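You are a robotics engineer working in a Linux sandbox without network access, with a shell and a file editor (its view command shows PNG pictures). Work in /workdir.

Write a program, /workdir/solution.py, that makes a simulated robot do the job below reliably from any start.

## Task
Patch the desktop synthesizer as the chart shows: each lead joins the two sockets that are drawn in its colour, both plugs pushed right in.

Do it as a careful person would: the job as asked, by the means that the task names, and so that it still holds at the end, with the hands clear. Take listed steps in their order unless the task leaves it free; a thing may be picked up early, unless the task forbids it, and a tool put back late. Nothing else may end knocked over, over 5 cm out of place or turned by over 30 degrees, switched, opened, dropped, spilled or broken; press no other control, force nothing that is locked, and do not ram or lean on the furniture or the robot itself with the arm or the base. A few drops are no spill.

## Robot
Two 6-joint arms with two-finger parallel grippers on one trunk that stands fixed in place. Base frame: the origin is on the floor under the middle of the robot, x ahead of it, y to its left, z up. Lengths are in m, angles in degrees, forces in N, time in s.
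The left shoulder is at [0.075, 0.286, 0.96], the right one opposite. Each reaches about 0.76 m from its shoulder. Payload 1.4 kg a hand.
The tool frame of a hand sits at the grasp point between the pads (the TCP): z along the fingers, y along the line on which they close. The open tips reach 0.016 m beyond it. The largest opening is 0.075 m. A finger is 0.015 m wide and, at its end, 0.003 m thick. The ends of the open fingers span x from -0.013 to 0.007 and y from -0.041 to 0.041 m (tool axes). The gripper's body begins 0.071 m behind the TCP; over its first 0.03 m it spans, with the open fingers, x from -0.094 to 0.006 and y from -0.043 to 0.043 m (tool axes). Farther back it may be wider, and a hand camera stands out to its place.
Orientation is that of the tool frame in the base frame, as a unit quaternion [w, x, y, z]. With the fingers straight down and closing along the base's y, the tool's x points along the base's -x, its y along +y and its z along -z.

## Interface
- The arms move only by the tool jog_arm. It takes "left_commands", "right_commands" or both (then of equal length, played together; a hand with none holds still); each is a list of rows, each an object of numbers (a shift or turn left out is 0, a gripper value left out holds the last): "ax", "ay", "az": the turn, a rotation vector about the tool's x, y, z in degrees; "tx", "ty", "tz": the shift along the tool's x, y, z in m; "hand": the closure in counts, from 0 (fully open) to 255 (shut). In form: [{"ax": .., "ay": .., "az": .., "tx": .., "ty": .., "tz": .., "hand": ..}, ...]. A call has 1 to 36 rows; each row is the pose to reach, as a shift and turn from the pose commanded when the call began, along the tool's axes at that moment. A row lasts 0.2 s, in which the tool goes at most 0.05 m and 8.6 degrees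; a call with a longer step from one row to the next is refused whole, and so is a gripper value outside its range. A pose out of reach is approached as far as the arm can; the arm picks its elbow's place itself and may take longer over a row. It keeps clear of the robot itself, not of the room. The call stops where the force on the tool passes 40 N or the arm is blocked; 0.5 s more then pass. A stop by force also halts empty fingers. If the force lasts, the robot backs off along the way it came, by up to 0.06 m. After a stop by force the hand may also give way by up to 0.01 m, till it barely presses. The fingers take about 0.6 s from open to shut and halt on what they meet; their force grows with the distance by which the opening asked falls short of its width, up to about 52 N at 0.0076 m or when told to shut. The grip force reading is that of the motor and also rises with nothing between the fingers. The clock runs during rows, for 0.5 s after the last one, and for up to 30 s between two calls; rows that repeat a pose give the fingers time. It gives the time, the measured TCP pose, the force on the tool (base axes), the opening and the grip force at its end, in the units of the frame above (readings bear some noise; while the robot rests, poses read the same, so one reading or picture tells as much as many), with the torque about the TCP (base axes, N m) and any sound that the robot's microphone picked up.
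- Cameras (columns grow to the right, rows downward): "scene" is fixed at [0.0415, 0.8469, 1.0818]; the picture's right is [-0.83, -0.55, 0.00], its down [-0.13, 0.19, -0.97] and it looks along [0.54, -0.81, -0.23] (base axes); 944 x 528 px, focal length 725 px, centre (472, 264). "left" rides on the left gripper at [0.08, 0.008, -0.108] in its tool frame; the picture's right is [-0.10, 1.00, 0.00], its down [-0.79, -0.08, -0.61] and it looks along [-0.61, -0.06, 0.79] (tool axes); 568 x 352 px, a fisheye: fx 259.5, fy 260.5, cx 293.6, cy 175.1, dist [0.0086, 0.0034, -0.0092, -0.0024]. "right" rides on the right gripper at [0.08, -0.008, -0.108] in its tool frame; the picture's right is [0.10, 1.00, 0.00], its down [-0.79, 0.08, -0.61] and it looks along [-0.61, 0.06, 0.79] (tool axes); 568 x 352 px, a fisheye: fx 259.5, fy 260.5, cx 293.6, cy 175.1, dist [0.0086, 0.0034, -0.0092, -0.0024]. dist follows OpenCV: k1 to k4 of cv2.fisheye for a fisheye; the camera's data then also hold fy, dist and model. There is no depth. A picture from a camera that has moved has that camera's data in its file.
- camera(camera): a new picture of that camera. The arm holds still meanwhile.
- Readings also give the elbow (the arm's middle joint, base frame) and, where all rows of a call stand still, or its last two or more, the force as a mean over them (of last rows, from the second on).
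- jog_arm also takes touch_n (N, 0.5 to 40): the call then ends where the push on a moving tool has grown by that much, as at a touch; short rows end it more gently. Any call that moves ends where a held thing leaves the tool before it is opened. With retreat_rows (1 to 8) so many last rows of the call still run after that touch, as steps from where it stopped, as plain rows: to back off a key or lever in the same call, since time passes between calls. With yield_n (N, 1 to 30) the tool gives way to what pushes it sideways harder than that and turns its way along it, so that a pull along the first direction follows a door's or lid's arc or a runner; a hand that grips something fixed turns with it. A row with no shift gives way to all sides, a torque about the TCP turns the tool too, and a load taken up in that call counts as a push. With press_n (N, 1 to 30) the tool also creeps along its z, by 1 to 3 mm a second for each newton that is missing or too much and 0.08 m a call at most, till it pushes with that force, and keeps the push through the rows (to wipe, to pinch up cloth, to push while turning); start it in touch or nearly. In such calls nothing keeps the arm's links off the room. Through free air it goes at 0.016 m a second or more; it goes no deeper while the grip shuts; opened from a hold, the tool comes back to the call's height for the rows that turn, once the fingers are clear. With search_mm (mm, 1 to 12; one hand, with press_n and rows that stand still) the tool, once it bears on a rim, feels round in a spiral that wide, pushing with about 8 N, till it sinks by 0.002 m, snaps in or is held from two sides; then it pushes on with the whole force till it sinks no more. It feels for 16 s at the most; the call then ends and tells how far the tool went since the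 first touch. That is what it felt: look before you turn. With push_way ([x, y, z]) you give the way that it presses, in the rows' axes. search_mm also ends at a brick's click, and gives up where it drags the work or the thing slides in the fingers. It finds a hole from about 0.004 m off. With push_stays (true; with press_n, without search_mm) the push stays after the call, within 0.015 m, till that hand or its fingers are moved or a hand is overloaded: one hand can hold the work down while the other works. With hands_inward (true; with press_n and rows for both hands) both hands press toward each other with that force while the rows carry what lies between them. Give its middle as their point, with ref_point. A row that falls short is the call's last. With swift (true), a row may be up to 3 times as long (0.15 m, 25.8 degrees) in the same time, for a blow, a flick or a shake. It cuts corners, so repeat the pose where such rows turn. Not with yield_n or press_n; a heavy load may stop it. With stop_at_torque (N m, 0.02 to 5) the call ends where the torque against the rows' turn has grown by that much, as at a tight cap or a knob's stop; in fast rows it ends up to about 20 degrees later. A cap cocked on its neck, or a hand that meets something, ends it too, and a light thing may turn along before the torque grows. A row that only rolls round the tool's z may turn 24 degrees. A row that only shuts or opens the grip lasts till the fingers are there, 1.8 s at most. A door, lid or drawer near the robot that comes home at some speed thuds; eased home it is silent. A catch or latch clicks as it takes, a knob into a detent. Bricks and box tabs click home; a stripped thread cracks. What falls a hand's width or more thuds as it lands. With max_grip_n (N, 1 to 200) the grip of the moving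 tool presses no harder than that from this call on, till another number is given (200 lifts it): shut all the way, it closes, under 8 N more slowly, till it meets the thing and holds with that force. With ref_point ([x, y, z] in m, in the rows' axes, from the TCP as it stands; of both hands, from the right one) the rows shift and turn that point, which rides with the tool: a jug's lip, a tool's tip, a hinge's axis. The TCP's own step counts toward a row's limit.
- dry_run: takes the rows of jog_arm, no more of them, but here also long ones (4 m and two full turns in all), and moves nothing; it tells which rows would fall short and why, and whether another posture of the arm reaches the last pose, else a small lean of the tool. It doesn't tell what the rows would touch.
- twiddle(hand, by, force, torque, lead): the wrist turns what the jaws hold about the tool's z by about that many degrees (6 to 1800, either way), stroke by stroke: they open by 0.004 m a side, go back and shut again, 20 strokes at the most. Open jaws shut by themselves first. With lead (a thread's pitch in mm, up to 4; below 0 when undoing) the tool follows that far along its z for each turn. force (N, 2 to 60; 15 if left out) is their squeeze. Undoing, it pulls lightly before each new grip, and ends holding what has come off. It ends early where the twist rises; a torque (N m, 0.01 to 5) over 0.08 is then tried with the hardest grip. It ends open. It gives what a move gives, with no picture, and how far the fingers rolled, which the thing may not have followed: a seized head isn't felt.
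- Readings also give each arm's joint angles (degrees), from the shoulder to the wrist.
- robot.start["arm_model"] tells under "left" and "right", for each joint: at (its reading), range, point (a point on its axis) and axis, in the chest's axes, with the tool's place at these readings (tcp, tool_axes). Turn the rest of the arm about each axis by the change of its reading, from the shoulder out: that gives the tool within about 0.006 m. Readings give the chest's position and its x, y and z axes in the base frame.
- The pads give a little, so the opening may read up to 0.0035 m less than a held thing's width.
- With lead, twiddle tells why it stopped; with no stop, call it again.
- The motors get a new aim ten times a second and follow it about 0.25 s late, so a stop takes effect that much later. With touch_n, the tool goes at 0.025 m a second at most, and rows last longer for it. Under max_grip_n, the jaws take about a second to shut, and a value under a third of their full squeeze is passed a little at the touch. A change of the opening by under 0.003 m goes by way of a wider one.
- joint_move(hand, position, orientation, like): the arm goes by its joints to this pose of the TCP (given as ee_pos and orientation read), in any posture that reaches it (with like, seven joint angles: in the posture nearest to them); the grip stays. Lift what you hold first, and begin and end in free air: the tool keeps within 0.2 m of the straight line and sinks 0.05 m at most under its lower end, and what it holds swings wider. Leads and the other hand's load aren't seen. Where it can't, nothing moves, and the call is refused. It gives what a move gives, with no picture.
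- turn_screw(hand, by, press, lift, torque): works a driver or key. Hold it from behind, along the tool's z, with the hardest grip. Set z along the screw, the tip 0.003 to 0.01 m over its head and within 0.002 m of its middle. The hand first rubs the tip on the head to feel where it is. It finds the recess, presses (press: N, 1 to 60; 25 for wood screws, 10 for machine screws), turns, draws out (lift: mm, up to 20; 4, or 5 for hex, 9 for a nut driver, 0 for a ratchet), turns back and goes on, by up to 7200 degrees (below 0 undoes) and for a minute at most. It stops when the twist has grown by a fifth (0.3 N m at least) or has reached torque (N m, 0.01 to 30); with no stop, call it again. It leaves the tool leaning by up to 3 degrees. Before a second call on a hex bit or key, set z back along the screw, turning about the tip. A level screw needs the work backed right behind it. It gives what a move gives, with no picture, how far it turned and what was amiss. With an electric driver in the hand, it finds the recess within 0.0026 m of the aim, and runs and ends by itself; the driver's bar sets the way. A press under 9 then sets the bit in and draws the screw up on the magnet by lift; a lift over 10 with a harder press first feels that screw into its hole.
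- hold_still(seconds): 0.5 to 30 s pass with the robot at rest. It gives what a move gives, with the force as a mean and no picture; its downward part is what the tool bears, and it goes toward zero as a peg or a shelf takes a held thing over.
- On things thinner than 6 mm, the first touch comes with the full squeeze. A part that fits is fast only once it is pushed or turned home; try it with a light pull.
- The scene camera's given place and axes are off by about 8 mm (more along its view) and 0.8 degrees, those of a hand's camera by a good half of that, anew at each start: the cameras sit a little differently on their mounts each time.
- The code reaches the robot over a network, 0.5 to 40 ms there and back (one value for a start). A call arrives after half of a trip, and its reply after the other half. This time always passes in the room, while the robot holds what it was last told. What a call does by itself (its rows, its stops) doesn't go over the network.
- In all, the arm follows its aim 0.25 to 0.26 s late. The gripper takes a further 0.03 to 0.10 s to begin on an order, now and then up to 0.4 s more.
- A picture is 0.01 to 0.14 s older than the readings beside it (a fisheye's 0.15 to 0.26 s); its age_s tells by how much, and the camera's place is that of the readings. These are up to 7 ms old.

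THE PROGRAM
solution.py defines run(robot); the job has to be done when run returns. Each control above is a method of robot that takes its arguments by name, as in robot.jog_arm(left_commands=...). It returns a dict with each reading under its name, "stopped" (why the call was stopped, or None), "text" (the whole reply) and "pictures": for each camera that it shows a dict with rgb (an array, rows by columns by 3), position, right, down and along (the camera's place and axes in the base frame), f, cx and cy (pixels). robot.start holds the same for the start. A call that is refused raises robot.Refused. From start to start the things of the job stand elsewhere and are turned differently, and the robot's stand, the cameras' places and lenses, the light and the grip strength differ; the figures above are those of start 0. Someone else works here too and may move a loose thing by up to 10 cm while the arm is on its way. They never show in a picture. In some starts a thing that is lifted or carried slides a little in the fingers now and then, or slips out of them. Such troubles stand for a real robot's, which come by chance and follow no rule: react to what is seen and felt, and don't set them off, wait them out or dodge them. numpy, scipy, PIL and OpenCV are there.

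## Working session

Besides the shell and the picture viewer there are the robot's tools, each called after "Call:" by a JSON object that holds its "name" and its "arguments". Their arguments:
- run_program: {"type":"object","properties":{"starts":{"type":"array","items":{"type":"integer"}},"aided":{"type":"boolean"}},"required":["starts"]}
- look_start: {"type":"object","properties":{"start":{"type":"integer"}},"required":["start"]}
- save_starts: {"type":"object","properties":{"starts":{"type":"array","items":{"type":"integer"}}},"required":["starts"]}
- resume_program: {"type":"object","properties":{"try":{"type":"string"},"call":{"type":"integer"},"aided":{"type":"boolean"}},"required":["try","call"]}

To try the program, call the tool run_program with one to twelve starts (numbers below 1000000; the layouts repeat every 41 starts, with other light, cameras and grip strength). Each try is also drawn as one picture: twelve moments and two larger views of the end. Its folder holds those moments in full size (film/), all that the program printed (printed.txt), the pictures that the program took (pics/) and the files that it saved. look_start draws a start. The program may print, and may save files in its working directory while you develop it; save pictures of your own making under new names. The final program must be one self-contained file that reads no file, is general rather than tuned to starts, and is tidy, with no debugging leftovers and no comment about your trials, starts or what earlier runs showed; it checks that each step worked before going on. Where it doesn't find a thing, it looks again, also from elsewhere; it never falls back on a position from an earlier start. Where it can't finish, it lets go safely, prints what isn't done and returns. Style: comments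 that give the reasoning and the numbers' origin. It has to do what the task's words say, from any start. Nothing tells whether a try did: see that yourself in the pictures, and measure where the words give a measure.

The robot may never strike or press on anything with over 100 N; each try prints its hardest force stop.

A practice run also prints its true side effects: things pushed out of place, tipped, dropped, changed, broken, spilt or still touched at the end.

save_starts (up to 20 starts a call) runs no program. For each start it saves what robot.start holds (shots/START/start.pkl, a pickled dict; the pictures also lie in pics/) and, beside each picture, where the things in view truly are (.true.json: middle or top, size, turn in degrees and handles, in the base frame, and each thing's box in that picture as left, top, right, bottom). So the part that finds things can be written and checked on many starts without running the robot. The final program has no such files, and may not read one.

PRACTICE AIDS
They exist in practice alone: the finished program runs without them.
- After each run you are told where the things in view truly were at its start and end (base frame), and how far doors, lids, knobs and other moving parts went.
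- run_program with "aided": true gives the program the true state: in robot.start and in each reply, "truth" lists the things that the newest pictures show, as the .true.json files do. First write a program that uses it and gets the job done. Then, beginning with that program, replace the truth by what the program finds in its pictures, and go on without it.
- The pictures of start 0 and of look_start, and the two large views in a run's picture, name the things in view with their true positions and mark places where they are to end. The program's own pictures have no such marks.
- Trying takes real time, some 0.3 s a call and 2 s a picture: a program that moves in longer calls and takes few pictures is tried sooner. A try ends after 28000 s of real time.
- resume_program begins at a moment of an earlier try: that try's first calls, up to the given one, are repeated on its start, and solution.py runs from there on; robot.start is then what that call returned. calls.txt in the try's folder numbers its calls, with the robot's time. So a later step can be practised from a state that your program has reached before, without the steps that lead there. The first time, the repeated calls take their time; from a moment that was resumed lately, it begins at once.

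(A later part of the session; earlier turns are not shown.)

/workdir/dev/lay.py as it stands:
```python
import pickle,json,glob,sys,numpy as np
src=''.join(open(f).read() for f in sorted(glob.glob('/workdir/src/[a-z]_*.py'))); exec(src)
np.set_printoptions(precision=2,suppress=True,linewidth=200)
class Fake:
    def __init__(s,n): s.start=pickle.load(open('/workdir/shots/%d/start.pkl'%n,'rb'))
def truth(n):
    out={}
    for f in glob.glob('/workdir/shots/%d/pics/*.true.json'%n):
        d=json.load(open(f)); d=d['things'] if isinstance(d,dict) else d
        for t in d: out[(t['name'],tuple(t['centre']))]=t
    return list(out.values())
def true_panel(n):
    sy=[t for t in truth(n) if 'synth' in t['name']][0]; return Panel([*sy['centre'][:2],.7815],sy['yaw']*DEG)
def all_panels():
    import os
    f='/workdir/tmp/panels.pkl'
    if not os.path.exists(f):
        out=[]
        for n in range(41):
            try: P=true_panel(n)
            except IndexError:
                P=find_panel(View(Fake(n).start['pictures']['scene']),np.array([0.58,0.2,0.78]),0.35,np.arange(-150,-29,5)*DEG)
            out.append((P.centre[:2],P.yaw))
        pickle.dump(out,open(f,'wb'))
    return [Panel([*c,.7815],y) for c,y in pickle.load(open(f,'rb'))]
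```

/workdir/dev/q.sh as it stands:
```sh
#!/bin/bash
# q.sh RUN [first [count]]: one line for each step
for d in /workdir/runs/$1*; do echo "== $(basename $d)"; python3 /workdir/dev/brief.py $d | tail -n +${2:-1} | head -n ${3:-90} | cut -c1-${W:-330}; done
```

```bash
cd /workdir; W=420 dev/q.sh 052_start25 1 34
```

```text
== 052_start25
 ov
#22 red pickl[0.384-0.033]/-172 {l8[5 2 20]t90/-0} tip {l12[-2 0 23]t13/23} h[-2 0 23]27 s.51 lay #59ins1 {l14[-3 0 24]t1/27} h[-2 0 24]27 s.63 T-0.7 L[0 0 -6] P14/0+18 d-13.8f14(794t1)
#80 red ov pickl[0.3950.266]/-164 {l24[2 -2 14]t66/0} tip {l28[-8 -3 15]t14/22} h[-7 0 14]34 s.49 #113ins10 {l30[-9 0 15]t2/33} h[-7 0 14]34 s.59 T-0.3 L[0 0 -4] P14/0+16 d-13.8f2(794t1)
#134 purple pickr[0.417-0.218]/-179 ST lay pickl[0.420.09]/180 {l39[7 -3 18]t90/-0} tip {l43[-2 0 25]t13/23} h[-2 -1 25]30 s.48 lay #196ins0 {l45[-4 0 25]t1/30} h[-2 -1 25]31 s.50 T-0.5 L[0 0 -7] P14/0+16 d-14.5f14(794t1)
#217 purple ov ov ov ov ov ov UNPLUG D6:-12 D9:-11 D12:-10 D15:-8 <#246 heard: pop> D18:64 lay #253ins0
  scene share 0.14634146341463414
  panel moved [-0.016 0.001 -0.] {l66[-3 -1 22]t2/28} h[-1 0 20]28 s.41 T-0.1 L[0 0 -7] P14/0+18 d-13.6f12(794t0)
#280 purple ov ov ov ov ov ov UNPLUG D6:-12 D9:-11 D12:-11 D15:-9 <#309 heard: pop> D18:48 lay #316ins0 {l85[-6 1 20]t2/26} h[-6 0 20]28 s.44 T-0.5 L[0 0 -4] P14/0+18 d-13.8f9(794t1)
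#337 purple ov ov ov ov ov ov UNPLUG D6:-12 D9:-11 D12:-10 D15:-8 <#366 heard: pop> D18:59 lay #373ins0 {l104[-4 0 20]t3/27} h[-2 0 19]29 s.46 T-0. L[0 0 -4] P14/0+16 d-13.6f10(794t0)
#394 purple ov ov ov ov ov ov UNPLUG D6:-12 D9:-11 D12:-10 D15:-8 <#423 heard: pop> D18:59 lay #430ins0 {l123[-6 0 20]t1/27} h[-5 0 19]28 s.44 T-0.2 L[0 0 -6] P14/0+17 d-13.7f9(794t1)
#451 purple ov ov ov ov ov ov UNPLUG D6:-12 D9:-11 D12:-11 D15:-8 <#480 heard: pop> D18:66 lay #487ins0 {l142[-3 0 22]t4/27} h[-2 0 19]30 s.43 T0. L[0 0 -4] P14/0+16 d-14.f10(794t2)
#508 purple ov ov ov ov ov ov UNPLUG D6:-12 D9:-11 D12:-10 D15:-8 <#537 heard: pop> D18:63 lay #544ins0 {l161[-3 0 20]t2/27} h[-1 0 18]29 s.46 T-0. L[0 -1 -5] P14/0+16 d-13.6f10(794t1)
#565 purple ov ov ov ov ov ov UNPLUG D6:-12 D9:-12 D12:-11 D15:-9 <#594 heard: pop> D18:57 lay #601ins0 {l180[-4 0 20]t4/27} h[-3 0 21]30 s.42 T-1. L[0 0 -4] P14/0+17 d-14.9f9(794t3)
#622 green ov ov pickr[0.42-0.163]/-179 ST lay pickl[0.420.09]/180 {l189[9 1 21]t90/0} tip
  scene share 1.0853658536585367 {l193[-3 1 19]t17/23} h[-4 0 20]34 s.48 lay #687ins4 {l195[-3 0 19]t1/34} h[-2 -1 19]34 s.53 T-0.6 L[0 -1 -7] P14/0+19 d-13.9f9(794t0)
#708 green ov pickl[0.4250.125]/177 {l205[9 -1 18]t75/-0} tip {l209[-3 0 23]t17/23} h[-2 -2 22]23 s.48 #741ins11 {l211[-2 -2 22]t2/23} h[-2 -2 23]24 s.40 T-1.6 L[0 -1 -6] P14/0+18 d-13.7f13(794t1)
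#762 blue pickl[0.413-0.085]/178 {l220[11 3 16]t90/16} tip {l224[0 0 25]t14/23} h[-1 -1 24]23 s.42 lay #798ins6 {l226[-1 -1 23]t1/22} h[0 -1 24]23 s.42 T-0.6 L[1 -1 -7] P14/0+17 d-15.4f14(794t1)
#819 blue ov pickl[0.4350.166]/-170 {l236[5 0 15]t68/0} tip {l240[-5 1 17]t19/23} h[-5 0 17]29 s.52 #852ins13 {l242[-6 0 16]t1/29} h[-5 0 18]30 s.48 T-1.4 L[0 -1 -5] P14/0+18 d-13.7f6(794t2)
#873 yellow pickr[0.414-0.193]/-179 ST lay pickl[0.420.075]/180 {l251[11 1 19]t90/0} tip
  scene share 1.024390243902439 {l255[-1 2 14]t19/23} h[-2 -1 20]28 s.47 lay #934ins14 {l257[-4 -1 18]t2/28} h[-3 -1 20]28 s.40 T-1.8 L[0 -1 -7] P14/0+16 d-13.5f9(794t3)
#955 yellow ov pickl[0.4420.051]/-140 {l267[8 0 19]t78/0} tip {l271[-3 1 20]t19/23} h[-4 0 19]26 s.45 #989ins5 {l273[-4 0 19]t1/27} h[-4 0 21]27 s.45 T-1.7 L[0 -1 -8] P14/0+18 d-13.7f10(794t1) INSPECT
  inspect {1: 0.9, 10: 0.95, 0: 0.82, 4: 0.58, 11: 0.54, 6: 0.71, 13: 0.79, 14: 0.93, 5: 0.8}
#1016 purple ov ov ov ov ov ov UNPLUG D6:-12 D9:-12 D12:-11 D15:-9 <#1045 heard: pop> D18:54 lay #1052ins0 {l295[-4 -1 20]t4/27} h[-2 -1 18]29 s.43 T-0. L[0 -1 -4] P14/0+16 d-13.6f10(794t0)
#1073 purple ov ov ov ov ov ov UNPLUG D6:-12 D9:-12 D12:-10 D15:-9 <#1102 heard: pop> D18:61 lay #1109ins0 {l314[-5 -1 21]t5/27} h[-3 -1 19]29 s.46 T-0.3 L[0 0 -5] P14/0+17 d-14.9f8(794t2)
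#1130 purple ov ov ov ov ov ov UNPLUG D6:-12 D9:-11 D12:-10 D15:-9 <#1159 heard: pop> D18:55 lay #1166ins0 {l333[-4 0 20]t4/27} h[-2 -1 18]29 s.42 T-0.1 L[0 0 -6] P14/0+17 d-13.8f10(794t0)
#1187 purple ov ov ov ov ov ov UNPLUG D6:-12 D9:-11 D12:-11 D15:-10 <#1216 heard: pop> D18:55 lay #1223ins0 {l352[-3 -1 21]t8/27} h[0 -1 17]32 s.42 T0.3 L[0 0 -5] P14/0+16 d-15.2f8(794t2)
#1244 purple ov ov ov ov ov ov UNPLUG D6:-12 D9:-11 D12:-10 D15:-9 <#1273 heard: pop> D18:57 lay #1280ins0 {l371[-4 -1 20]t6/27} h[-3 -1 19]31 s.50 T-0.6 L[0 0 -4] P14/0+16 d-15.1f8(794t2)
#1301 purple ov ov ov ov ov ov UNPLUG D6:-12 D9:-12 D12:-11 D15:-9 <#1330 heard: pop> D18:58 lay #1337ins0 {l390[-6 -1 19]t6/26} h[-3 -1 17]29 s.41 T0.3 L[0 0 -4] P14/0+17 d-14.2f8(794t0)
#1358 purple ov ov ov ov ov ov UNPLUG D6:-12 D9:-12 D12:-10 D15:-9 <#1387 heard: pop> D18:56 lay #1394ins0 {l409[-4 -1 20]t5/27} h[-2 -1 18]30 s.42 T0.2 L[0 0 -5] P14/0+16 d-14.7f9(794t1)
#1415 purple ov ov ov ov ov ov UNPLUG D6:-12 D9:-12 D12:-11 D15:-10 <#1444 heard: pop> D18:58 lay #1451ins0 {l428[-4 -1 21]t8/27} h[-2 -1 18]31 s.45 T0.1 L[0 0 -4] P14/0+17 d-16.1f7(794t1) INSPECT
  inspect {1: 0.89, 10: 0.95, 4: 0.56, 11: 0.56, 6: 0.66, 13: 0.79, 14: 0.94, 5: 0.79, 0: 0.77}
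#1478 purple ov ov ov ov ov ov UNPLUG D6:-12 D9:-11 D12:-10 D15:-8 <#1507 heard: pop> D18:60 lay #1514ins0 {l450[-1 0 20]t4/27} h[1 -1 18]30 s.40 T-0.6 L[0 -1 -6] P14/0+17 d-13.6f11(794t0)
#1535 purple ov ov ov ov ov ov UNPLUG D6:-12 D9:-11 D12:-10 D15:-9 <#1564 heard: pop> D18:62 lay #1571ins0 {l469[-3 -1 21]t6/26} h[-1 -1 18]30 s.42 T0.6 L[0 -1 -5] P14/0+15 d-15.4f8(794t2)
#1592 purple ov ov ov ov ov ov UNPLUG D6:-12 D9:-12 D12:-10 D15:-8 <#1621 heard: pop> D18:63 lay #1628ins0 {l488[-4 -1 20]t4/27} h[-3 -1 17]30 s.43 T0.4 L[0 -1 -4] P14/0+17 d-13.7f8(794t0)
```

```bash
cd /workdir && W=420 dev/q.sh 052_start22 1 30
```

```text
== 052_start22
 ov
#20 red pickl[0.286-0.016]/-5 {l6[-10 9 74]t90/-0} #25 !! pick: the red plug cannot be gripped as it lies
   DOWN
#27 red ov pickl[0.287-0.013]/175 {l9[11 5 20]t90/-0} tip {l13[-3 -1 22]t7/22} h[-1 0 20]27 s.59 lay #67ins1 {l15[-4 0 21]t2/28} h[-1 0 19]28 s.88 T0.7 L[0 0 -8] P14/0+17 d-23.2f3(794t1)
#88 red ov pickl[0.3090.512]/-170 {l25[3 2 16]t69/-0} tip {l29[-6 -3 19]t9/22} h[-5 0 16]30 s.62 #121ins10 {l31[-7 1 18]t2/29} h[-5 0 16]30 s.80 T0.7 L[0 0 -7] P14/0+18 d-18.6f2(794t0)
#142 purple pickl[0.314-0.18]/-179 {l40[21 4 14]t90/24} tip <#167 the held thing left the tool> {l42[16 -1 7]t94/22} #168 !! tip_up: the left hand does not hold the purple plug
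   DOWN
#171 purple ov pickl[0.4170.203]/95 {l46[10 2 20]t90/-0} tip {l50[-2 2 22]t4/22} h[1 0 19]25 s.53 lay #209ins0 {l52[0 0 21]t1/25} h[0 0 19]25 s.73 T1.4 L[0 0 -8] P14/0+14 d-24.2f3(794t0)
#230 purple ov pickl[0.3390.603]/179 {l62[10 -1 18]t90/-0} tip {l66[-3 1 23]t6/22} h[-2 0 19]27 s.59 #263ins8 {l68[-2 -1 20]t1/27} h[-3 0 20]26 s.66 T0.1 L[-1 1 -8] P14/0+15 d-24.4f2(794t1)
#284 green pickl[0.313-0.131]/180 {l77[6 0 21]t90/0} tip {l81[-1 2 23]t3/22} h[0 0 20]26 s.52 lay #320ins4 {l83[-1 0 22]t2/26} h[0 0 21]26 s.73 T0.1 L[0 -1 -7] P14/0+16 d-17.5f10(794t0)
#341 green ov pickl[0.3080.394]/-172 {l93[5 -2 14]t71/0} #353 !! pick: the green plug is no longer where it was
   DOWN
#355 green ov pickl[0.3040.394]/-172 {l97[6 -2 14]t71/0} #367 !! pick: the green plug is no longer where it was
   DOWN
#369 green ov pickl[0.3050.394]/-173 {l102[7 -2 16]t71/0} #384 !! pick: the green plug is no longer where it was
   DOWN
#386 green ov pickl[0.3050.393]/-172 {l106[8 -4 16]t71/0} #398 !! pick: the green plug is no longer where it was
   DOWN
#400 green ov pickl[0.3080.394]/-173 {l110[9 -2 15]t71/0} #412 !! pick: the green plug is no longer where it was
   DOWN
#414 green ov pickl[0.3050.393]/-172 {l114[5 -1 16]t71/-0} #426 !! pick: the green plug is no longer where it was
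   DOWN
#428 green ov pickl[0.3050.393]/-172 {l118[5 -1 15]t71/-0} #440 !! pick: the green plug is no longer where it was
   DOWN
#442 blue pickl[0.312-0.106]/179 {l121[4 0 20]t90/0} tip {l125[-1 2 19]t3/22} h[0 0 17]26 s.56 lay #478ins6 {l127[-1 0 18]t1/26} h[0 0 18]26 s.68 T-0.2 L[0 0 -7] P14/0+15 d-20.8f3(794t1)
#499 blue ov pickl[0.4350.138]/-161 {l137[6 0 19]t90/-0} tip {l141[-4 2 22]t7/22} h[-2 0 18]27 s.56 #533ins13 {l143[-4 -1 21]t1/27} h[-2 0 18]27 s.71 T0.7 L[0 -1 -4] P14/0+16 d-17.3f7(794t0)
#554 yellow pickl[0.311-0.155]/179 {l152[10 4 24]t90/16} tip {l156[-6 2 21]t15/22} h[-4 0 18]33 s.57 lay #590ins14 {l158[-6 -1 19]t6/34} h[-5 -1 19]37 s.71 T0. L[0 -2 0] L[0 1 -5] <#609 the held thing left the tool> P14/0+2 {l164[-6 -1 20]t4/37} #611 !! insert: the plug has left the fingers
   DOWN
#614 yellow ov pickl[0.340.166]/-174 {l170[5 -1 20]t90/-0} tip {l174[-4 2 19]t12/22} h[-2 0 17]32 s.58 lay #655ins14 {l176[-3 0 19]t1/33} h[-1 -1 16]31 s.53 T0.4 <#687 the arm was blocked (hand on something outside)> {l189[-4 0 19]t19/53} #687 !! insert: the left arm was stopped: stopped in row 17 (left hand): the arm was block
   DOWN ST lay
```

```bash
cd /workdir && cat dev/pv.py | head -30; grep -n "" runs/052_start25/printed.txt | sed -n '95,150p' | cut -c1-170
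```

```text
from hv import *
E=entries([sys.argv[1]],None); k=float(sys.argv[2]); n=int(sys.argv[3]); ims=[]
for w in sys.argv[4:]:
    for e in E:
        if e['tag'][0][0]+str(e['tag'][1])==w:
            im=cv2.imread(e['file'])[:300,40:530]; im=(255*(im/255.)**.75).astype(np.uint8); im=cv2.resize(im,None,fx=k,fy=k,interpolation=cv2.INTER_AREA)
            cv2.putText(im,w,(4,16),0,.55,(0,255,255),1); ims.append(im)
sheet(ims,n,'/workdir/tmp/a.png')
95:      hover [ 0.4 -0.6  5. ] goal [0. 0. 0.]
96:#209      l49 22/23 55/57 h10 pur [-3.2  0.1 25.7] tilt 1 lean 31 z 800 @ins
97:      landed [ 0.3 -0.2 -7.4]
98:   |#211 heard: snap
99:      pushed 14 0 True [ 0.2 -0.2 15.6]
100:#213      l50 20/21 49/55 h9 pur [-3.7  0.4 24.7] tilt 1 lean 31 z 794 @ins
101:      depth [  0.7   0.1 -14.5] fingers 14.0
102:#216      l51 31/31 63/67 h11  @ins
103:#217 plug_in purple
104:#217  overview left [0.472 0.599 0.741]
105:#219      l52 17/17 27/29 h4  @ove
106:#219  overview left [0.524 0.421 0.776]
107:#221      l53 36/36 73/75 h13  @ove
108:#221  overview left [0.446 0.249 0.776]
109:#223      l54 16/18 33/38 h10  @ove
110:#223  overview left [0.435 0.461 0.776]
111:#225      l55 32/32 57/61 h10  @ove
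112:#225  overview left [0.587 0.091 0.776]
113:#227      l56 13/13 42/42 h10  @ove
114:#227  overview left [0.594 0.31  0.776]
115:#229      l57 25/26 64/66 h11  @ove
116:#229  unplug 0
117:#232      l58 30/30 62/65 h12  @unp
118:#234      l59 28/29 59/65 h12 pur [ 2.9  1.6 64.4] tilt 0 lean 27 z 794 @unp
119:#236      l60 22/23 53/58 h11 pur [-3.4 -1.1 35.4] tilt 0 lean 27 z 794 @unp
120:#238      l61 19/20 48/54 h9 pur [-4.2  0.1 22.1] tilt 1 lean 27 z 794 @unp
121:#240      l62 20/21 48/54 h10 pur [-3.4  0.1 21.8] tilt 1 lean 27 z 794 @unp
122:      draw 6 -11.7
123:      draw 9 -11.1
124:      draw 12 -9.8
125:      draw 15 -8.1
126:   |#246 heard: pop
127:      draw 18 63.5
128:#248  lay left purple 0.25 0.08
129:#253  insert purple 0  0.00
130:   scene share 0.14634146341463414
131:panel moved [-0.016  0.001 -0.   ]
132:#256      l63 23/23 52/53 h10 pur [-2.7 -0.5 21.6] tilt 1 lean 28 z 871 @ins
133:#258      l64 25/26 53/58 h13 pur [-3.4 -0.1 21.7] tilt 2 lean 27 z 841 @ins
134:#261      l65 28/28 57/60 h12 pur [-4.  -0.4 21.7] tilt 2 lean 27 z 864 @ins
135:#263      l66 25/26 55/58 h11 pur [-3.2 -0.8 21.7] tilt 2 lean 28 z 845 @ins
136:      held [-1.1 -0.4 20.3] [28.5  0.5] score 0.41
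137:#266      l67 26/27 60/66 h12 pur [-2.6 -0.8 22.1] tilt 1 lean 28 z 817 @ins
138:#268      l68 24/26 58/62 h12 pur [-2.9 -0.7 21.2] tilt 1 lean 28 z 808 @ins
139:      touch [  1.1 -13.4  -0.1] tip [11.4 -0.2 43. ]
140:#270      l69 24/25 53/59 h11 pur [-3.  -0.  21.6] tilt 1 lean 29 z 811 @ins
141:      hover [ 1.  -0.8  3.4] goal [0. 0. 0.]
142:#272      l70 21/22 50/55 h9 pur [-2.6 -0.6 21.5] tilt 1 lean 29 z 801 @ins
143:      landed [ 0.2 -0.4 -6.6]
144:   |#274 heard: snap
145:      pushed 14 0 True [ 0.9  0.2 18. ]
146:#276      l71 20/21 46/54 h9 pur [-2.7 -0.6 21.5] tilt 0 lean 29 z 794 @ins
147:      depth [  0.2  -0.4 -13.6] fingers 12.2
148:#279      l72 31/31 64/67 h11  @ins
149:#280 plug_in purple
150:#280  overview left [0.472 0.599 0.741]
```

```bash
cd /workdir/dev && python3 pv.py 052_start25 0.9 3 l51 l52 l53 l55 l72 l73 && ls ../runs/052_start25/pics/*scene.png | head -12 | xargs -n1 basename | tr '\n' ' '
```

```text
000_scene.png 097_scene.png 1006_scene.png 1062_scene.png 1126_scene.png 1184_scene.png 1241_scene.png 1298_scene.png 1355_scene.png 1412_scene.png 1469_scene.png 1526_scene.png 
```

View /workdir/tmp/a.png

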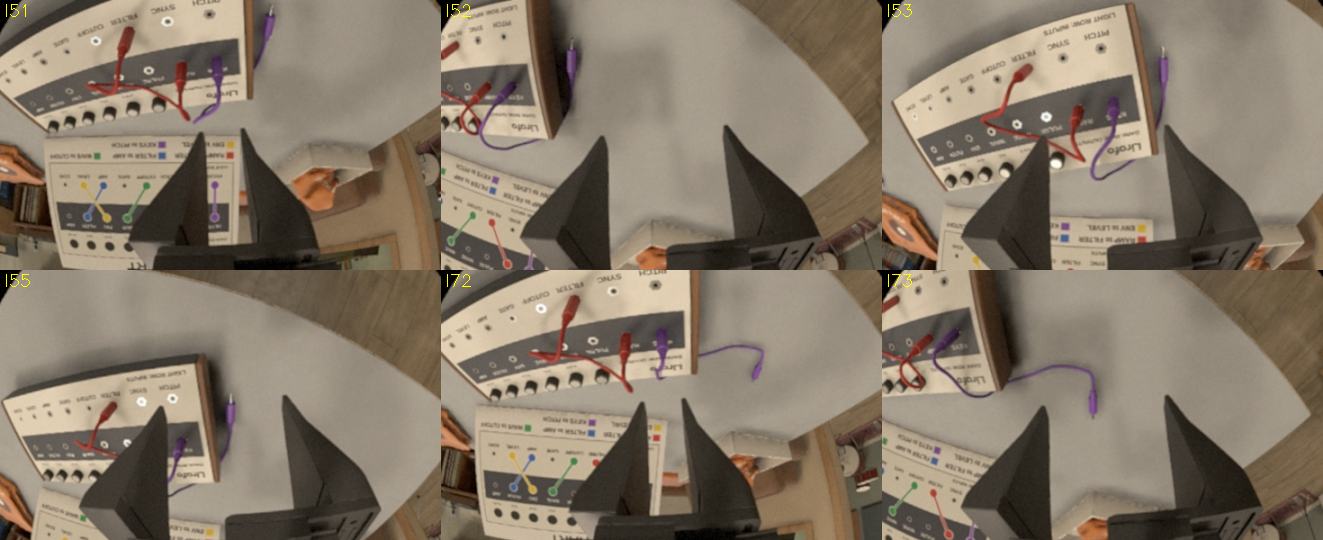

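```bash
cd /workdir && W=300 dev/q.sh 052_start25 35 12; W=400 dev/q.sh 052_start22 31 40
```

```text
== 052_start25
#1649 purple ov ov ov ov ov ov UNPLUG D6:-12 D9:-12 D12:-11 D15:-6 D18:-5 <#1679 heard: pop> D21:81 lay {l505[-6 0 20]t1/27} #1684 !! lay: the left hand does not hold the purple plug
   DOWN <#1685 heard: thud> <#1686 heard: thud, thud>
#1687 purple ov ov ov ov ov
  scene share 1.0365853658536586 OFF:r20 ov ov
  scene share 0.524390243902439 ov ov DOWN
#1711 purple ov ov ov ov ov
  scene share 1.0365853658536586 OFF:r24 ov ov ov ov DOWN
#1734 purple ov ov ov ov ov
  scene share 1.0365853658536586 OFF:r28 ov ov ov ov DOWN
#1757 purple ov ov ov ov ov ov ov ov ov DOWN INSPECT
  inspect {1: 0.93, 10: 0.95, 4: 0.66, 11: 0.53, 6: 0.63, 13: 0.75, 14: 0.92, 5: 0.81}
  Not done: these leads are not patched: purple
== 052_start22
#697 yellow ov pickl[0.3950.017]/174 {l192} tip
  scene share 0.05263157894736842
  panel moved [0.028 -0.037 -0.001] {l193[8 0 7]t61/22} tip {l197[-3 0 20]t9/22} h[-3 0 18]30 s.39 lay #740ins14
  scene share 0.12195121951219512
  panel moved [-0.016 -0.005 -0.] {l201[-4 -1 18]t1/31} h[-3 -1 18]28 s.52 T-0.3 <#772 the arm was blocked> {l211[-4 0 18]t16/46} #772 !! insert: the left arm was stopped: stopped in row 15 (left hand): the arm was block
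   DOWN ST lay
#782 yellow ov pickl[0.4480.068]/-177
  scene share 0.7894736842105263 {l214[9 -1 20]t86/-0} tip {l218[-3 0 23]t11/22} h[4 0 10]32 s.45 lay #823ins14 {l220[2 -2 20]t37/33} h[8 -1 11]34 s.34 T-0.7 {l234[3 -1 19]t22/49} #856 !! insert: the pin does not find socket 14
   DOWN ST lay
#866 yellow ov pickl[0.390.022]/-121 {l235[6 -14 67]t106/0} #874 !! pick: the yellow plug cannot be gripped as it lies
   DOWN
#876 yellow ov pickl[0.410.006]/-16 {l238[2 4 17]t106/0} #890 !! pick: the yellow plug cannot be gripped as it lies
   DOWN
#892 yellow ov pickl[0.410.006]/-16 ST lay <#913 the arm was blocked> {l241[-2 5 18]t106/0} #913 !! lay: the left arm was stopped: stopped in row 36 (left hand): the arm was blocked;
   {l241[-2 5 18]t106/0} #913 !! lay_loose: the left arm was stopped: stopped in row 36 (left hand): the arm was bl
   DOWN ST lay <#918 the arm was blocked> {l241[-2 5 18]t106/0} #918 !! lay: the left arm was stopped: stopped in row 6 (left hand): the arm was blocked; 
   {l241[-2 5 18]t106/0} #918 !! lay_loose: the left arm was stopped: stopped in row 6 (left hand): the arm was blo
   {l241[-2 5 18]t106/0} #918 !! put_down: the left arm was stopped: stopped in row 6 (left hand): the arm was bloc
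   <#919 heard: thud>
#919 yellow ov
  scene share 0.14634146341463414 OFF:r11 ov ov ov ov
  scene share 0.14634146341463414 OFF:r15 ov
  scene share 0.14634146341463414 ov pickl[0.5220.125]/-79
  scene share 0.13414634146341464 OFF:l244
  scene share 0.14634146341463414 {l245} #947 !! pick: the yellow plug cannot be gripped as it lies
   DOWN INSPECT
  inspect {1: 0.84, 10: 0.98, 0: 0.44, 8: 0.61, 4: 0.85, 6: 0.89, 13: 0.87}
#955 green ov pickl[0.3230.381]/163 {l252[8 0 16]t71/-0} tip {l256[-4 1 19]t3/22} h[-3 -1 15]26 s.49 #988ins11 {l258[-4 -1 16]t1/26} h[-3 -1 16]26 s.75 T0. L[0 -1 -5] P14/0+15 d-20.9f0(794t0)
#1009 yellow ov ov ov ov ov
  scene share 0.15853658536585366 OFF:r19 ov ov ov ov DOWN
#1032 yellow ov ov ov ov ov
  scene share 0.17073170731707318 OFF:r23 ov ov ov pickl[0.530.061]/120 {l275} #1058 !! pick: the yellow plug cannot be gripped as it lies
   DOWN
#1060 yellow ov ov ov ov ov ov ov ov ov DOWN
#1082 yellow ov ov ov ov ov
  scene share 0.15853658536585366 OFF:r31 ov ov ov pickl[0.530.063]/117 {l286} #1108 !! pick: the yellow plug cannot be gripped as it lies
   DOWN
#1110 yellow ov ov ov ov ov ov ov ov ov DOWN
#1132 yellow ov ov ov ov ov ov ov ov ov DOWN
#1154 yellow ov ov ov ov ov ov ov ov ov pickl[0.5150.158]/115 {l304} #1184 !! pick: the yellow plug cannot be gripped as it lies
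```

```bash
cd /workdir && sed -n '1,62p' runs/052_start22/printed.txt | cut -c1-150; cd dev; python3 pv.py 052_start22 0.9 3 l6 l15 l19 l91 l93 l94
```

```text
chart: {'red': (1, 10), 'yellow': (5, 14), 'green': (4, 11), 'blue': (6, 13), 'purple': (0, 8)}
#18 overview right [ 0.3  -0.15]
#20      r4 -  @ove
red [(array([ 0.286, -0.016,  0.75 ]), -5, 0.69)]
yellow [(array([ 0.311, -0.155,  0.751]), 180, 0.89)]
green [(array([ 0.313, -0.131,  0.75 ]), 180, 0.94)]
blue [(array([ 0.312, -0.106,  0.75 ]), 180, 0.96)]
purple [(array([ 0.314, -0.18 ,  0.75 ]), -179, 0.96)]
#20 plug_in red
#22  pick left red [ 0.286 -0.016]/-5 -1
#25      l6 - red [-10.4   9.   74.2] tilt 90 lean -0 z 745 @pic
#25 !! pick: the red plug cannot be gripped as it lies
#25 !! plug_in: the red plug cannot be gripped as it lies
#25 put_down left red
#27 plug_in red
#27  overview right [ 0.292 -0.013  0.75 ]
#30      r5 -  @ove
#32  pick left red [ 0.287 -0.013]/175 1
#35      l7 - red [ 6.1  7.1 75. ] tilt 90 lean -0 z 745 @pic
#38      l8 - red [11.7  5.8 38.5] tilt 90 lean 0 z 745 @pic
#41      l9 - red [10.7  4.9 20.4] tilt 90 lean -0 z 745 @pic
#45  tip_up red 1
   tilt 0
#47      l10 18/18 4/4 h0 red [12.5 -1.  11.9] tilt 70 lean 22 z 823 @tip
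#49      l11 18/18 8/8 h1 red [13.1 -1.3 11.4] tilt 69 lean 22 z 778 @tip
#59      l12 18/18 10/10 h1 red [-1.9 -0.9 21.4] tilt 18 lean 12 z 790 @tip
#61      l13 18/18 6/6 h1 red [-2.7 -1.1 22. ] tilt 7 lean 22 z 818 @tip
      held [-1.4 -0.5 19.7] [27.4 -1.3] score 0.59
#62  lay left red 0.25 0.08
#67  insert red 1  0.00
#69      l14 29/29 60/61 h14 red [-3.5 -0.6 21.8] tilt 2 lean 27 z 861 @ins
#71      l15 29/30 62/62 h15 red [-3.8 -0.5 21.4] tilt 2 lean 28 z 838 @ins
      held [-1.4 -0.3 19.3] [27.9 -0.3] score 0.88
#74      l16 32/33 68/69 h15 red [-3.8  0.2 21.2] tilt 1 lean 28 z 816 @ins
#76      l17 31/32 69/69 h15 red [-3.6  0.3 21.3] tilt 1 lean 28 z 808 @ins
      touch [  2.2 -14.7   0.7] tip [10.3 -0.4 43.4]
#78      l18 29/30 61/64 h15 red [-3.1 -0.2 21.3] tilt 1 lean 28 z 812 @ins
      hover [0.7 0.6 4.2] goal [0. 0. 0.]
#80      l19 30/31 61/62 h13 red [-3.5 -0.5 21.5] tilt 1 lean 28 z 800 @ins
      landed [ 0.2 -0.  -7.8]
   |#82 heard: snap
      pushed 14 0 True [ 2.   1.5 16.7]
#84      l20 27/30 64/64 h12 red [-9.1 -0.6 13.7] tilt 1 lean 27 z 794 @ins
      depth [ -0.2  -2.7 -23.2] fingers 2.7
#87      l21 34/34 68/70 h13  @ins
#88 plug_in red
#88  overview left [0.305 0.51  0.75 ]
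#90      l22 19/20 53/54 h12  @ove
#91  pick left red [0.309 0.512]/-170 1
#94      l23 - red [ 4.5  3.  67.3] tilt 69 lean -0 z 750 @pic
#97      l24 - red [ 6.7  3.3 32.1] tilt 69 lean 0 z 750 @pic
#100      l25 - red [ 3.1  2.1 15.6] tilt 69 lean -0 z 750 @pic
#104  tip_up red -1.00
   tilt 0
#106      l26 18/18 8/8 h1 red [ 5.6 -2.5  7.2] tilt 48 lean 21 z 828 @tip
#108      l27 18/18 11/11 h1 red [ 5.6 -3.1  6.8] tilt 47 lean 22 z 784 @tip
#118      l28 18/18 11/12 h1 red [-7.1 -2.1 18.9] tilt 20 lean 11 z 791 @tip
#120      l29 18/18 9/10 h2 red [-6.5 -2.6 18.8] tilt 9 lean 22 z 819 @tip
      held [-4.8 -0.1 16. ] [29.9  0. ] score 0.62
#121  insert red 10  0.00
#123      l30 36/36 79/80 h15 red [-6.9  0.1 18.2] tilt 1 lean 30 z 865 @ins
#125      l31 36/36 73/74 h15 red [-7.   0.6 17.5] tilt 2 lean 29 z 835 @ins
```

View /workdir/tmp/a.png

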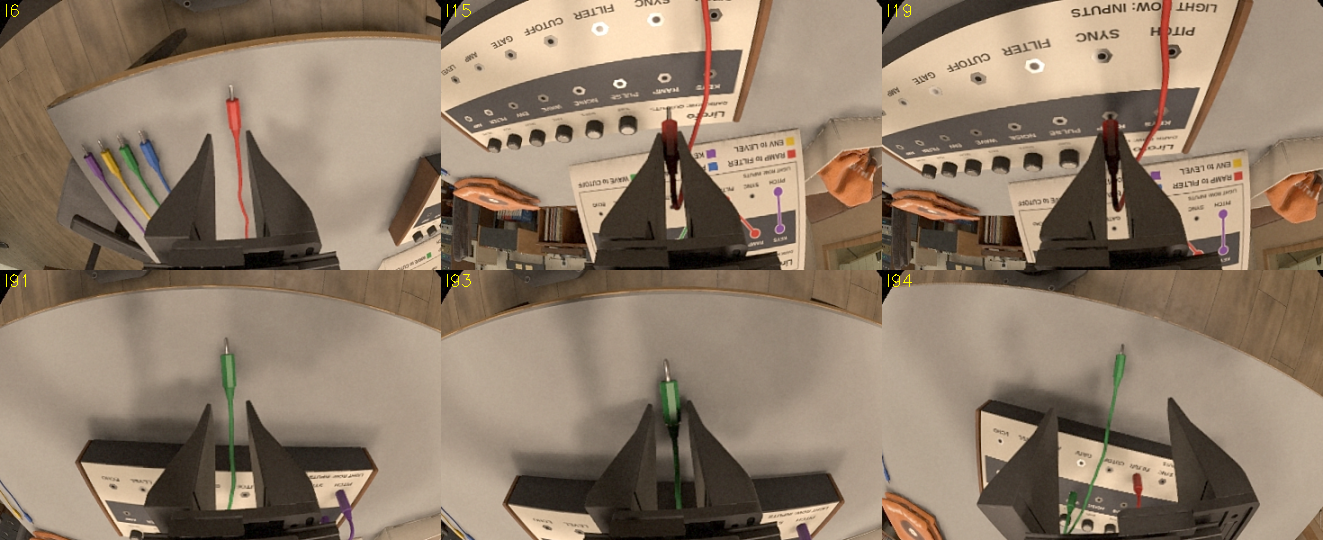

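```bash
cd /workdir && awk '/^#655 /,/^#697 /' runs/052_start22/printed.txt | cut -c1-150; cat dev/hv.py | head -40
```

```text
#655  insert yellow 14  0.00
#657      l175 29/33 65/76 h8 yel [-4.  -1.4 18. ] tilt 3 lean 32 z 862 @ins
#659      l176 26/33 66/76 h8 yel [-2.6 -0.3 19.3] tilt 1 lean 33 z 839 @ins
      held [-1.4 -0.8 16.1] [31.1 -2. ] score 0.53
#662      l177 26/31 58/68 h8 yel [-4.4 -0.5 18.3] tilt 2 lean 32 z 815 @ins
#664      l178 24/30 55/67 h8 yel [-3.8 -0.2 18.2] tilt 2 lean 33 z 808 @ins
      touch [ 0.9 17.2  0.4] tip [11.6 -1.8 39.1]
#666      l179 22/31 58/69 h8 yel [-4.1 -0.1 18.2] tilt 1 lean 35 z 819 @ins
      hover [ 2.3 10.7 10.8] goal [0. 0. 0.]
#668      l180 28/32 62/72 h8 yel [-3.6 -0.  18.5] tilt 3 lean 36 z 822 @ins
      hover [ 0.3 11.4 14.3] goal [0. 0. 0.]
#670      l181 24/32 62/72 h9 yel [-3.4 -0.5 18.5] tilt 4 lean 38 z 822 @ins
      hover [ 2.2 11.4 14.5] goal [0. 0. 0.]
#672      l182 25/32 62/75 h7 yel [-3.7 -0.1 19.1] tilt 6 lean 40 z 822 @ins
      hover [ 2.4 11.6 14.7] goal [0. 0. 0.]
#674      l183 25/32 62/75 h8 yel [-4.  -0.  18.1] tilt 8 lean 41 z 823 @ins
      hover [ 1.5 11.8 14.9] goal [0. 0. 0.]
#676      l184 28/32 60/75 h6 yel [-3.9 -0.4 18.4] tilt 10 lean 43 z 823 @ins
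      hover [ 1.2 11.6 15.2] goal [0. 0. 0.]
#678      l185 25/32 61/75 h7 yel [-3.8  0.1 18.7] tilt 12 lean 45 z 823 @ins
      hover [ 0.7 11.1 15.6] goal [0. 0. 0.]
#680      l186 23/32 60/75 h6 yel [-3.9 -0.4 19.3] tilt 13 lean 47 z 823 @ins
      hover [ 0.1 10.4 16.1] goal [0. 0. 0.]
#682      l187 25/32 60/75 h4 yel [-4.3 -0.4 18.8] tilt 15 lean 49 z 824 @ins
      hover [ 1.1  9.3 16.6] goal [0. 0. 0.]
#684      l188 22/31 58/75 h3 yel [-4.2 -0.9 18.7] tilt 17 lean 50 z 826 @ins
      hover [ 3.7 10.3 18.8] goal [0. 0. 0.]
#686      l189 18/31 59/75 h2 yel [-4.2 -0.4 19.3] tilt 19 lean 53 z 826 @ins
      hover [ 4.4  8.7 19.4] goal [0. 0. 0.]
   |#687 stopped in row 17 (left hand): the arm was blocked (hand on something outside); the commanded pose is now the measured one
#687 !! insert: the left arm was stopped: stopped in row 17 (left hand): the arm was blocked (hand on something outside); the commanded pose is now th
#687 !! plug_in: the left arm was stopped: stopped in row 17 (left hand): the arm was blocked (hand on something outside); the commanded pose is now t
#687 put_down left yellow
#688  lay_loose left yellow 1 0.03
#688   lay left yellow 0.34 0.05
#697 plug_in yellow
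from lay import *
from u import loadpic, sheet, plots
import os
def entries(runs,where=('insert',)):
    out=[]
    for r in runs:
        for d in sorted(glob.glob('/workdir/runs/%s*'%r)):
            if not os.path.exists(d+'/log.pkl'): continue
            L=pickle.load(open(d+'/log.pkl','rb')); fs={a:sorted(glob.glob(d+'/pics/*_%s.png'%a),key=lambda f:int(os.path.basename(f).split('_')[0])) for a in ('left','right')}
            for e in L:
                if where and not (e.get('where') and e['where'][-1] in where): continue
                a,i=e['tag']; f=fs[a][i-1+(len(fs[a])>0 and os.path.basename(fs[a][0]).startswith('000'))] if i<=len(fs[a]) else None
                if f: e['file']=f; e['run']=os.path.basename(d); out.append(e)
    return out
def view_of(e):
    v=View(loadpic(e['file'])); v.R,v.C,v.hand,v.white,v.opening=e['R'],e['C'],e['hand'],e['white'],e['opening']; return v
if __name__=='__main__':
    E=entries([sys.argv[1]],None); want=list(map(int,sys.argv[2:])); ims=[]
    for e in E:
        if e['tag'][0]=='left' and e['tag'][1] in want:
            v=view_of(e); im=v.rgb[105:255,255:325,::-1]; im=(255*(im/255.)**.55).astype(np.uint8); im=cv2.resize(im,None,fx=3.5,fy=3.5,interpolation=cv2.INTER_CUBIC)
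            cv2.putText(im,str(e['tag'][1]),(4,16),0,.55,(0,255,255),1); ims.append(im)
    sheet(ims,6,'/workdir/tmp/a.png')
```

```bash
cd /workdir/dev && python3 pv.py 052_start22 0.9 3 l164 l176 l178 l179 l183 l189; cat mv.py; python3 mv.py 052_start22 661 672
```

```text
from lay import *
run,a,b=sys.argv[1],int(sys.argv[2]),int(sys.argv[3])
d=glob.glob('../runs/%s*'%run)[0]; M=pickle.load(open(d+'/moves.pkl','rb'))
A={n:Arm(Fake(int(d.split('start')[1])%41),n) for n in ('left','right')}
np.set_printoptions(precision=1)
for m in M:
    if a<=m['n']<=b:
        f=lambda q:A[m['arm']].forward(q)[0]*1e3
        print(m['n'],m['o'][:2],'rows',len(m['path']),'cmd step',f(m['path'][-1])-f(m['a0']),'moved',f(m['q'])-f(m['q0']),'F',m['force'],'lag',(m['path'][-1]-m['q'])/DEG)
661 [] rows 11 cmd step [  9.4   2.1 -23.2] moved [ 12.3   3.5 -21.4] F [0.1 0.  2.8] lag [ 0.1  0.4  0.9 -0.3  0.7 -0.4]
663 ['pressing'] rows 6 cmd step [-23.9  -1.3 -23.2] moved [-1.4 -0.2 -7.4] F [1.  0.6 7.9] lag [-0.   1.8  1.8  2.7  0.4 -0.4]
665 [] rows 11 cmd step [ 5.3  1.7 21.5] moved [-8.1 -0.6 10.7] F [1.7 0.  2.7] lag [-0.   0.6  1.1  1.5  0.9 -0.5]
667 [] rows 11 cmd step [-7.   1.1 -3.8] moved [-0.3  1.2  2.7] F [0.  0.9 6.5] lag [-0.3  1.1  1.7  1.7  0.6 -0.7]
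669 [] rows 11 cmd step [-7.9 -0.1 -5.6] moved [-1.2 -0.6 -0.9] F [-0.4 -0.1  6.7] lag [ 0.1  1.5  1.8  3.   1.7 -0.7]
671 [] rows 11 cmd step [-8.1  0.9 -5.5] moved [-1.  -0.4 -0.6] F [0.2 0.  6.9] lag [-0.4  1.9  1.9  4.3  1.2 -0.9]
```

View /workdir/tmp/a.png

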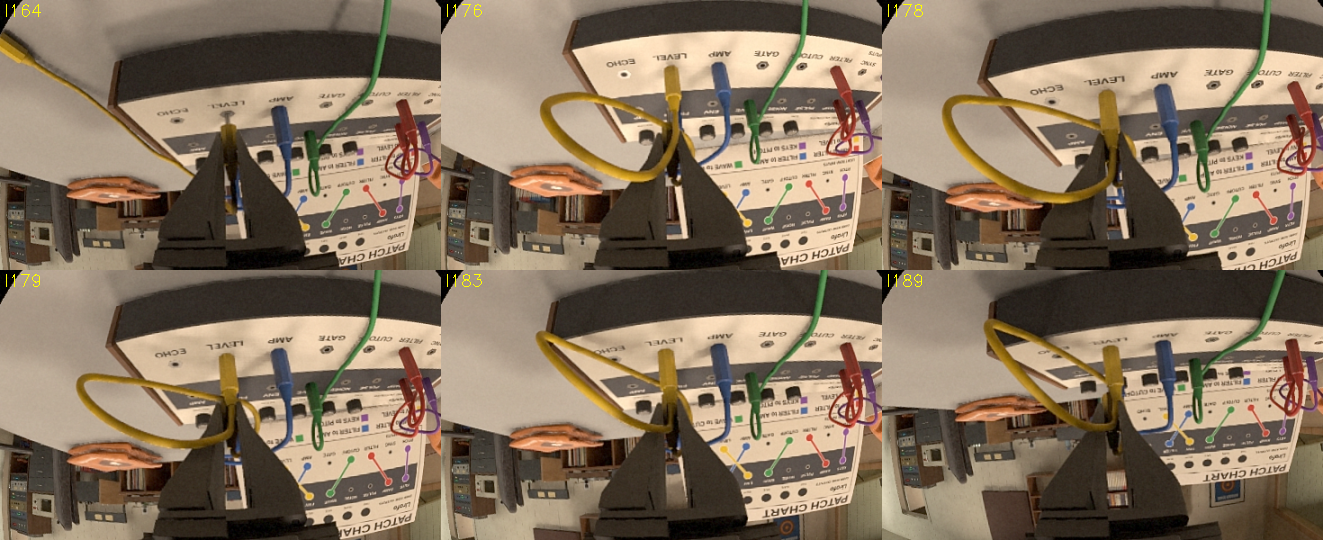

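```bash
cd /workdir && awk '/^#590 /,/^#614 /' runs/052_start22/printed.txt | cut -c1-170; sed -n '606,614p' runs/052_start22/calls.txt | cut -c1-250; awk '/^#158 |^#159 |^#16[0-9] /' runs/052_start22/printed.txt | cut -c1-170; grep -n "left the tool" runs/0[45]*/printed.txt | cut -c1-150
```

```text
#590  insert yellow 14  0.00
#592      l157 31/34 71/77 h9 yel [-5.7 -1.  19.9] tilt 6 lean 33 z 862 @ins
#594      l158 30/34 71/77 h9 yel [-6.5 -0.8 19.4] tilt 6 lean 34 z 839 @ins
      held [-5.2 -0.8 18.8] [36.9 -1.6] score 0.71
#597      l159 26/32 61/70 h9 yel [-6.1 -0.2 19.7] tilt 3 lean 37 z 816 @ins
#599      l160 25/31 58/68 h10 yel [-6.7 -1.2 20. ] tilt 3 lean 36 z 808 @ins
      touch [-1.5 15.4  0. ] tip [10.4 -1.5 39.6]
#601      l161 27/31 60/69 h9 yel [-6.  -1.1 19.7] tilt 3 lean 36 z 812 @ins
      hover [-0.1 -0.7  4.2] goal [0. 0. 0.]
#603      l162 23/30 53/64 h8 yel [-5.6 -0.8 19.9] tilt 4 lean 37 z 807 @ins
      landed [ 0.3 -1.5 -0.4]
#605      l163 28/32 60/69 h9 yel [-6.2 -1.4 19.5] tilt 4 lean 36 z 812 @ins
      hover [0.6 2.2 4. ] goal [0.  1.5 0. ]
#607      l164 26/30 53/62 h6 yel [-5.9 -0.6 19.9] tilt 4 lean 37 z 803 @ins
      landed [ 0.4  1.3 -4.6]
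   |#609 heard: snap
   |#609 stopped in row 18 (left hand): the held thing left the tool; the commanded pose is now the measured one
      pushed 14 0 True [0.3 0.3 2.3]
#611 !! insert: the plug has left the fingers
#611 !! plug_in: the plug has left the fingers
#611 put_down left yellow
#614 plug_in yellow
606 758.9 s jog_arm
607 758.9 s camera
608 759.9 s jog_arm
609 764.0 s jog_arm
610 765.1 s jog_arm
611 765.1 s camera
612 766.3 s jog_arm
613 767.9 s jog_arm
614 768.8 s jog_arm
#158      l41 18/18 4/4 h0 pur [14.9 -1.3  7. ] tilt 94 lean 22 z 827 @tip
#160      l42 18/18 8/8 h1 pur [16.  -1.   7.4] tilt 94 lean 22 z 780 @tip
#168 !! tip_up: the left hand does not hold the purple plug
#168 !! plug_in: the left hand does not hold the purple plug
#168 put_down left purple
runs/041_start5/printed.txt:9:   |#382 stopped in row 1 (left hand): the held thing left the tool; the commanded pose is now the measured one
runs/041_start5/printed.txt:21:   |#426 stopped in row 1 (left hand): the held thing left the tool; the commanded pose is now the measured one
runs/049_start12/printed.txt:252:   |#468 stopped in row 4 (left hand): the held thing left the tool; the commanded pose is now the measured one
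runs/052_start22/printed.txt:85:   |#167 stopped in row 4 (left hand): the held thing left the tool; the commanded pose is now the measured one
runs/052_start22/printed.txt:338:   |#609 stopped in row 18 (left hand): the held thing left the tool; the commanded pose is now the measured one
runs/052_start4/printed.txt:181:   |#379 stopped in row 4 (left hand): the held thing left the tool; the commanded pose is now the measured one
```

```bash
cd /workdir && W=400 dev/q.sh 052_start10 1 40; W=400 dev/q.sh 052_start4 1 40 | grep -B1 -A3 '!!'; W=400 dev/q.sh 052_start7 1 40 | grep -A2 '!!'; W=400 dev/q.sh 052_start34 1 40 | grep -A2 '!!'
```

```text
== 052_start10
 ov
#20 red pickl[0.245-0.037]/-174 {l8[4 0 22]t90/-8} tip {l12[-2 3 24]t5/22} h[-2 -1 23]28 s.48 lay #62ins1 {l14[-2 0 24]t2/28} h[-2 0 24]28 s.69 T-0.8 L[0 0 -7] P14/0+18 d-14.1f14(794t1)
#83 red ov ov ov ov ov ov UNPLUG D6:-13 D9:-12 D12:-11 D15:-8 <#112 heard: pop> D18:66 lay #119ins1 {l33[-6 0 20]t0/27} h[-5 0 20]27 s.70 T-0.5 L[0 0 -7] P14/0+19 d-14.f10(794t0)
#140 red ov pickl[0.3730.662]/177 {l43[11 -2 21]t90/0} tip {l47[-4 0 24]t9/22} h[-4 0 23]29 s.47 #173ins10 {l49[-6 0 24]t1/29} h[-4 0 24]30 s.58 T-0.6 L[-1 -1 -4] P14/0+19 d-14.9f12(794t2)
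#194 purple pickr[0.24-0.173]/-179 ST lay pickl[0.390.09]/180 {l58[9 -4 18]t90/-0} tip {l62[-2 3 20]t4/22} h[-1 0 20]28 s.42 lay #271ins0 {l64[0 0 20]t2/28} h[-2 0 21]28 s.61 T-1.2 L[0 -1 -7] P14/0+19 d-13.8f11(794t1)
#292 purple ov pickl[0.3220.636]/-177 {l74[9 -1 21]t90/0} tip {l78[-3 2 26]t8/22} h[-3 0 23]28 s.48 #325ins8 {l80[-4 0 24]t2/28} h[-4 0 24]30 s.52 T-0.3 L[0 0 -7] P14/0+17 d-18.3f9(794t1)
#346 green pickl[0.2460.022]/-173 {l89[3 -2 23]t90/-8} tip {l93[-1 3 22]t4/22} h[0 0 21]27 s.48 lay #387ins4 {l95[0 -1 23]t2/28} h[-1 0 22]27 s.52 T-1.1 L[0 0 -4] P14/0+18 d-13.9f13(794t1)
#408 green ov pickl[0.2760.38]/-165 {l105[6 0 16]t71/0} tip {l109[-5 3 20]t6/22} h[-4 0 20]28 s.49 #441ins11 {l111[-5 0 20]t0/28} h[-4 0 19]27 s.64 T-0.5 L[0 0 -5] P14/0+18 d-14.7f9(794t0)
#462 blue pickl[0.263-0.082]/-174 {l120[9 0 22]t90/0} tip {l124[0 3 22]t2/22} h[0 0 22]25 s.44 lay #499ins6 {l126[-1 0 22]t2/26} h[0 0 21]25 s.59 T-0.5 L[0 -1 -7] P14/0+18 d-14.f13(794t0)
#520 blue ov pickl[0.430.16]/-154 {l136[7 0 20]t90/-0} tip {l140[-2 2 23]t2/22} h[-1 0 21]24 s.43 #554ins13 {l142[-4 0 22]t1/24} h[-3 0 23]25 s.55 T-1.5 L[0 0 -5] P14/0+18 d-13.9f13(794t3)
#575 yellow pickl[0.257-0.113]/176 {l151[-7 2 21]t90/-8} tip {l155[-6 2 17]t12/22} h[-4 0 15]32 s.55 lay #616ins14 {l157[-6 -1 16]t2/32} h[-5 0 16]35 s.60 T-0.7 L[0 -1 -3] <#631 left hand out of reach, : row 20 (row 20: the arm would meet the > P14/0+15 <#632 left hand out of reach, : row 1 (row 1: the arm would meet the ro> d-13.2f5(794t1)
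#637 yellow ov ov pickl[0.2910.246]/-163 {l169[2 -2 15]t73/-1} tip {l173[-6 2 17]t11/22} h[-6 0 17]32 s.51 #675ins5 {l175[-7 0 17]t1/32} h[-6 0 17]32 s.58 T-0.7 L[0 0 -4] P14/0+19 d-13.8f5(794t0) INSPECT
  inspect {1: 0.91, 10: 0.97, 0: 0.63, 8: 0.56, 4: 0.77, 11: 0.41, 6: 0.74, 13: 0.5, 14: 0.92, 5: 0.87}
  Done: all five leads are patched as the chart shows.
  calls 708
#272 green pickr[0.386-0.133]/-172 ST lay pickl[0.4050.03]/180 {l71[11 3 20]t90/0} tip {l75[-2 0 19]t8/22} h[-2 0 18]29 s.57 lay #332ins4 {l77[-3 0 18]t1/29} h[-1 0 17]29 s.59 T0.5 L[0 0 -7] P14/0+19 d-13.8f10(794t1)
#353 green ov pickl[0.3830.371]/160 {l87[8 3 14]t69/0} tip <#379 the held thing left the tool> {l89[11 -1 7]t68/22} #381 !! tip_up: the left hand does not hold the green plug
   DOWN
#384 green ov ov pickl[0.4580.125]/130 {l94[10 0 23]t85/-0} tip {l98[-2 -3 27]t8/22} h[-2 -2 24]27 s.46 #419ins11 {l100[-4 0 26]t1/27} h[-2 -2 25]28 s.55 T-0.2 L[1 0 -5] P14/0+19 d-13.7f16(794t1)
#442 blue ov ov pickr[0.395-0.177]/-179 ST lay pickl[0.4050.03]/180 {l110[12 3 17]t90/-0} tip {l114[1 -1 21]t2/22} h[1 0 19]23 s.59 lay #507ins6 {l116[0 0 21]t1/23} h[2 0 17]21 s.66 T2.2 L[0 0 -7] P14/0+20 d-17.1f10(794t1)
#22 red pickl[0.34-0.134]/178 {l8[15 3 24]t90/17} tip {l12[-4 1 14]t122/23} h[2 0 26]19 s.11 {l12[-4 1 14]t122/23} #53 !! tip_up: the red plug has not turned upright
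   DOWN ST lay
#63 red ov pickl[0.4190.092]/-167 {l16[11 -2 17]t102/0} tip {l20[-3 1 25]t14/23} h[-2 0 23]27 s.54 lay #101ins1 {l22[-2 0 26]t0/27} h[-2 0 23]27 s.69 T0.4 L[0 0 -8] P14/0+19 d-15.3f13(794t0)
```

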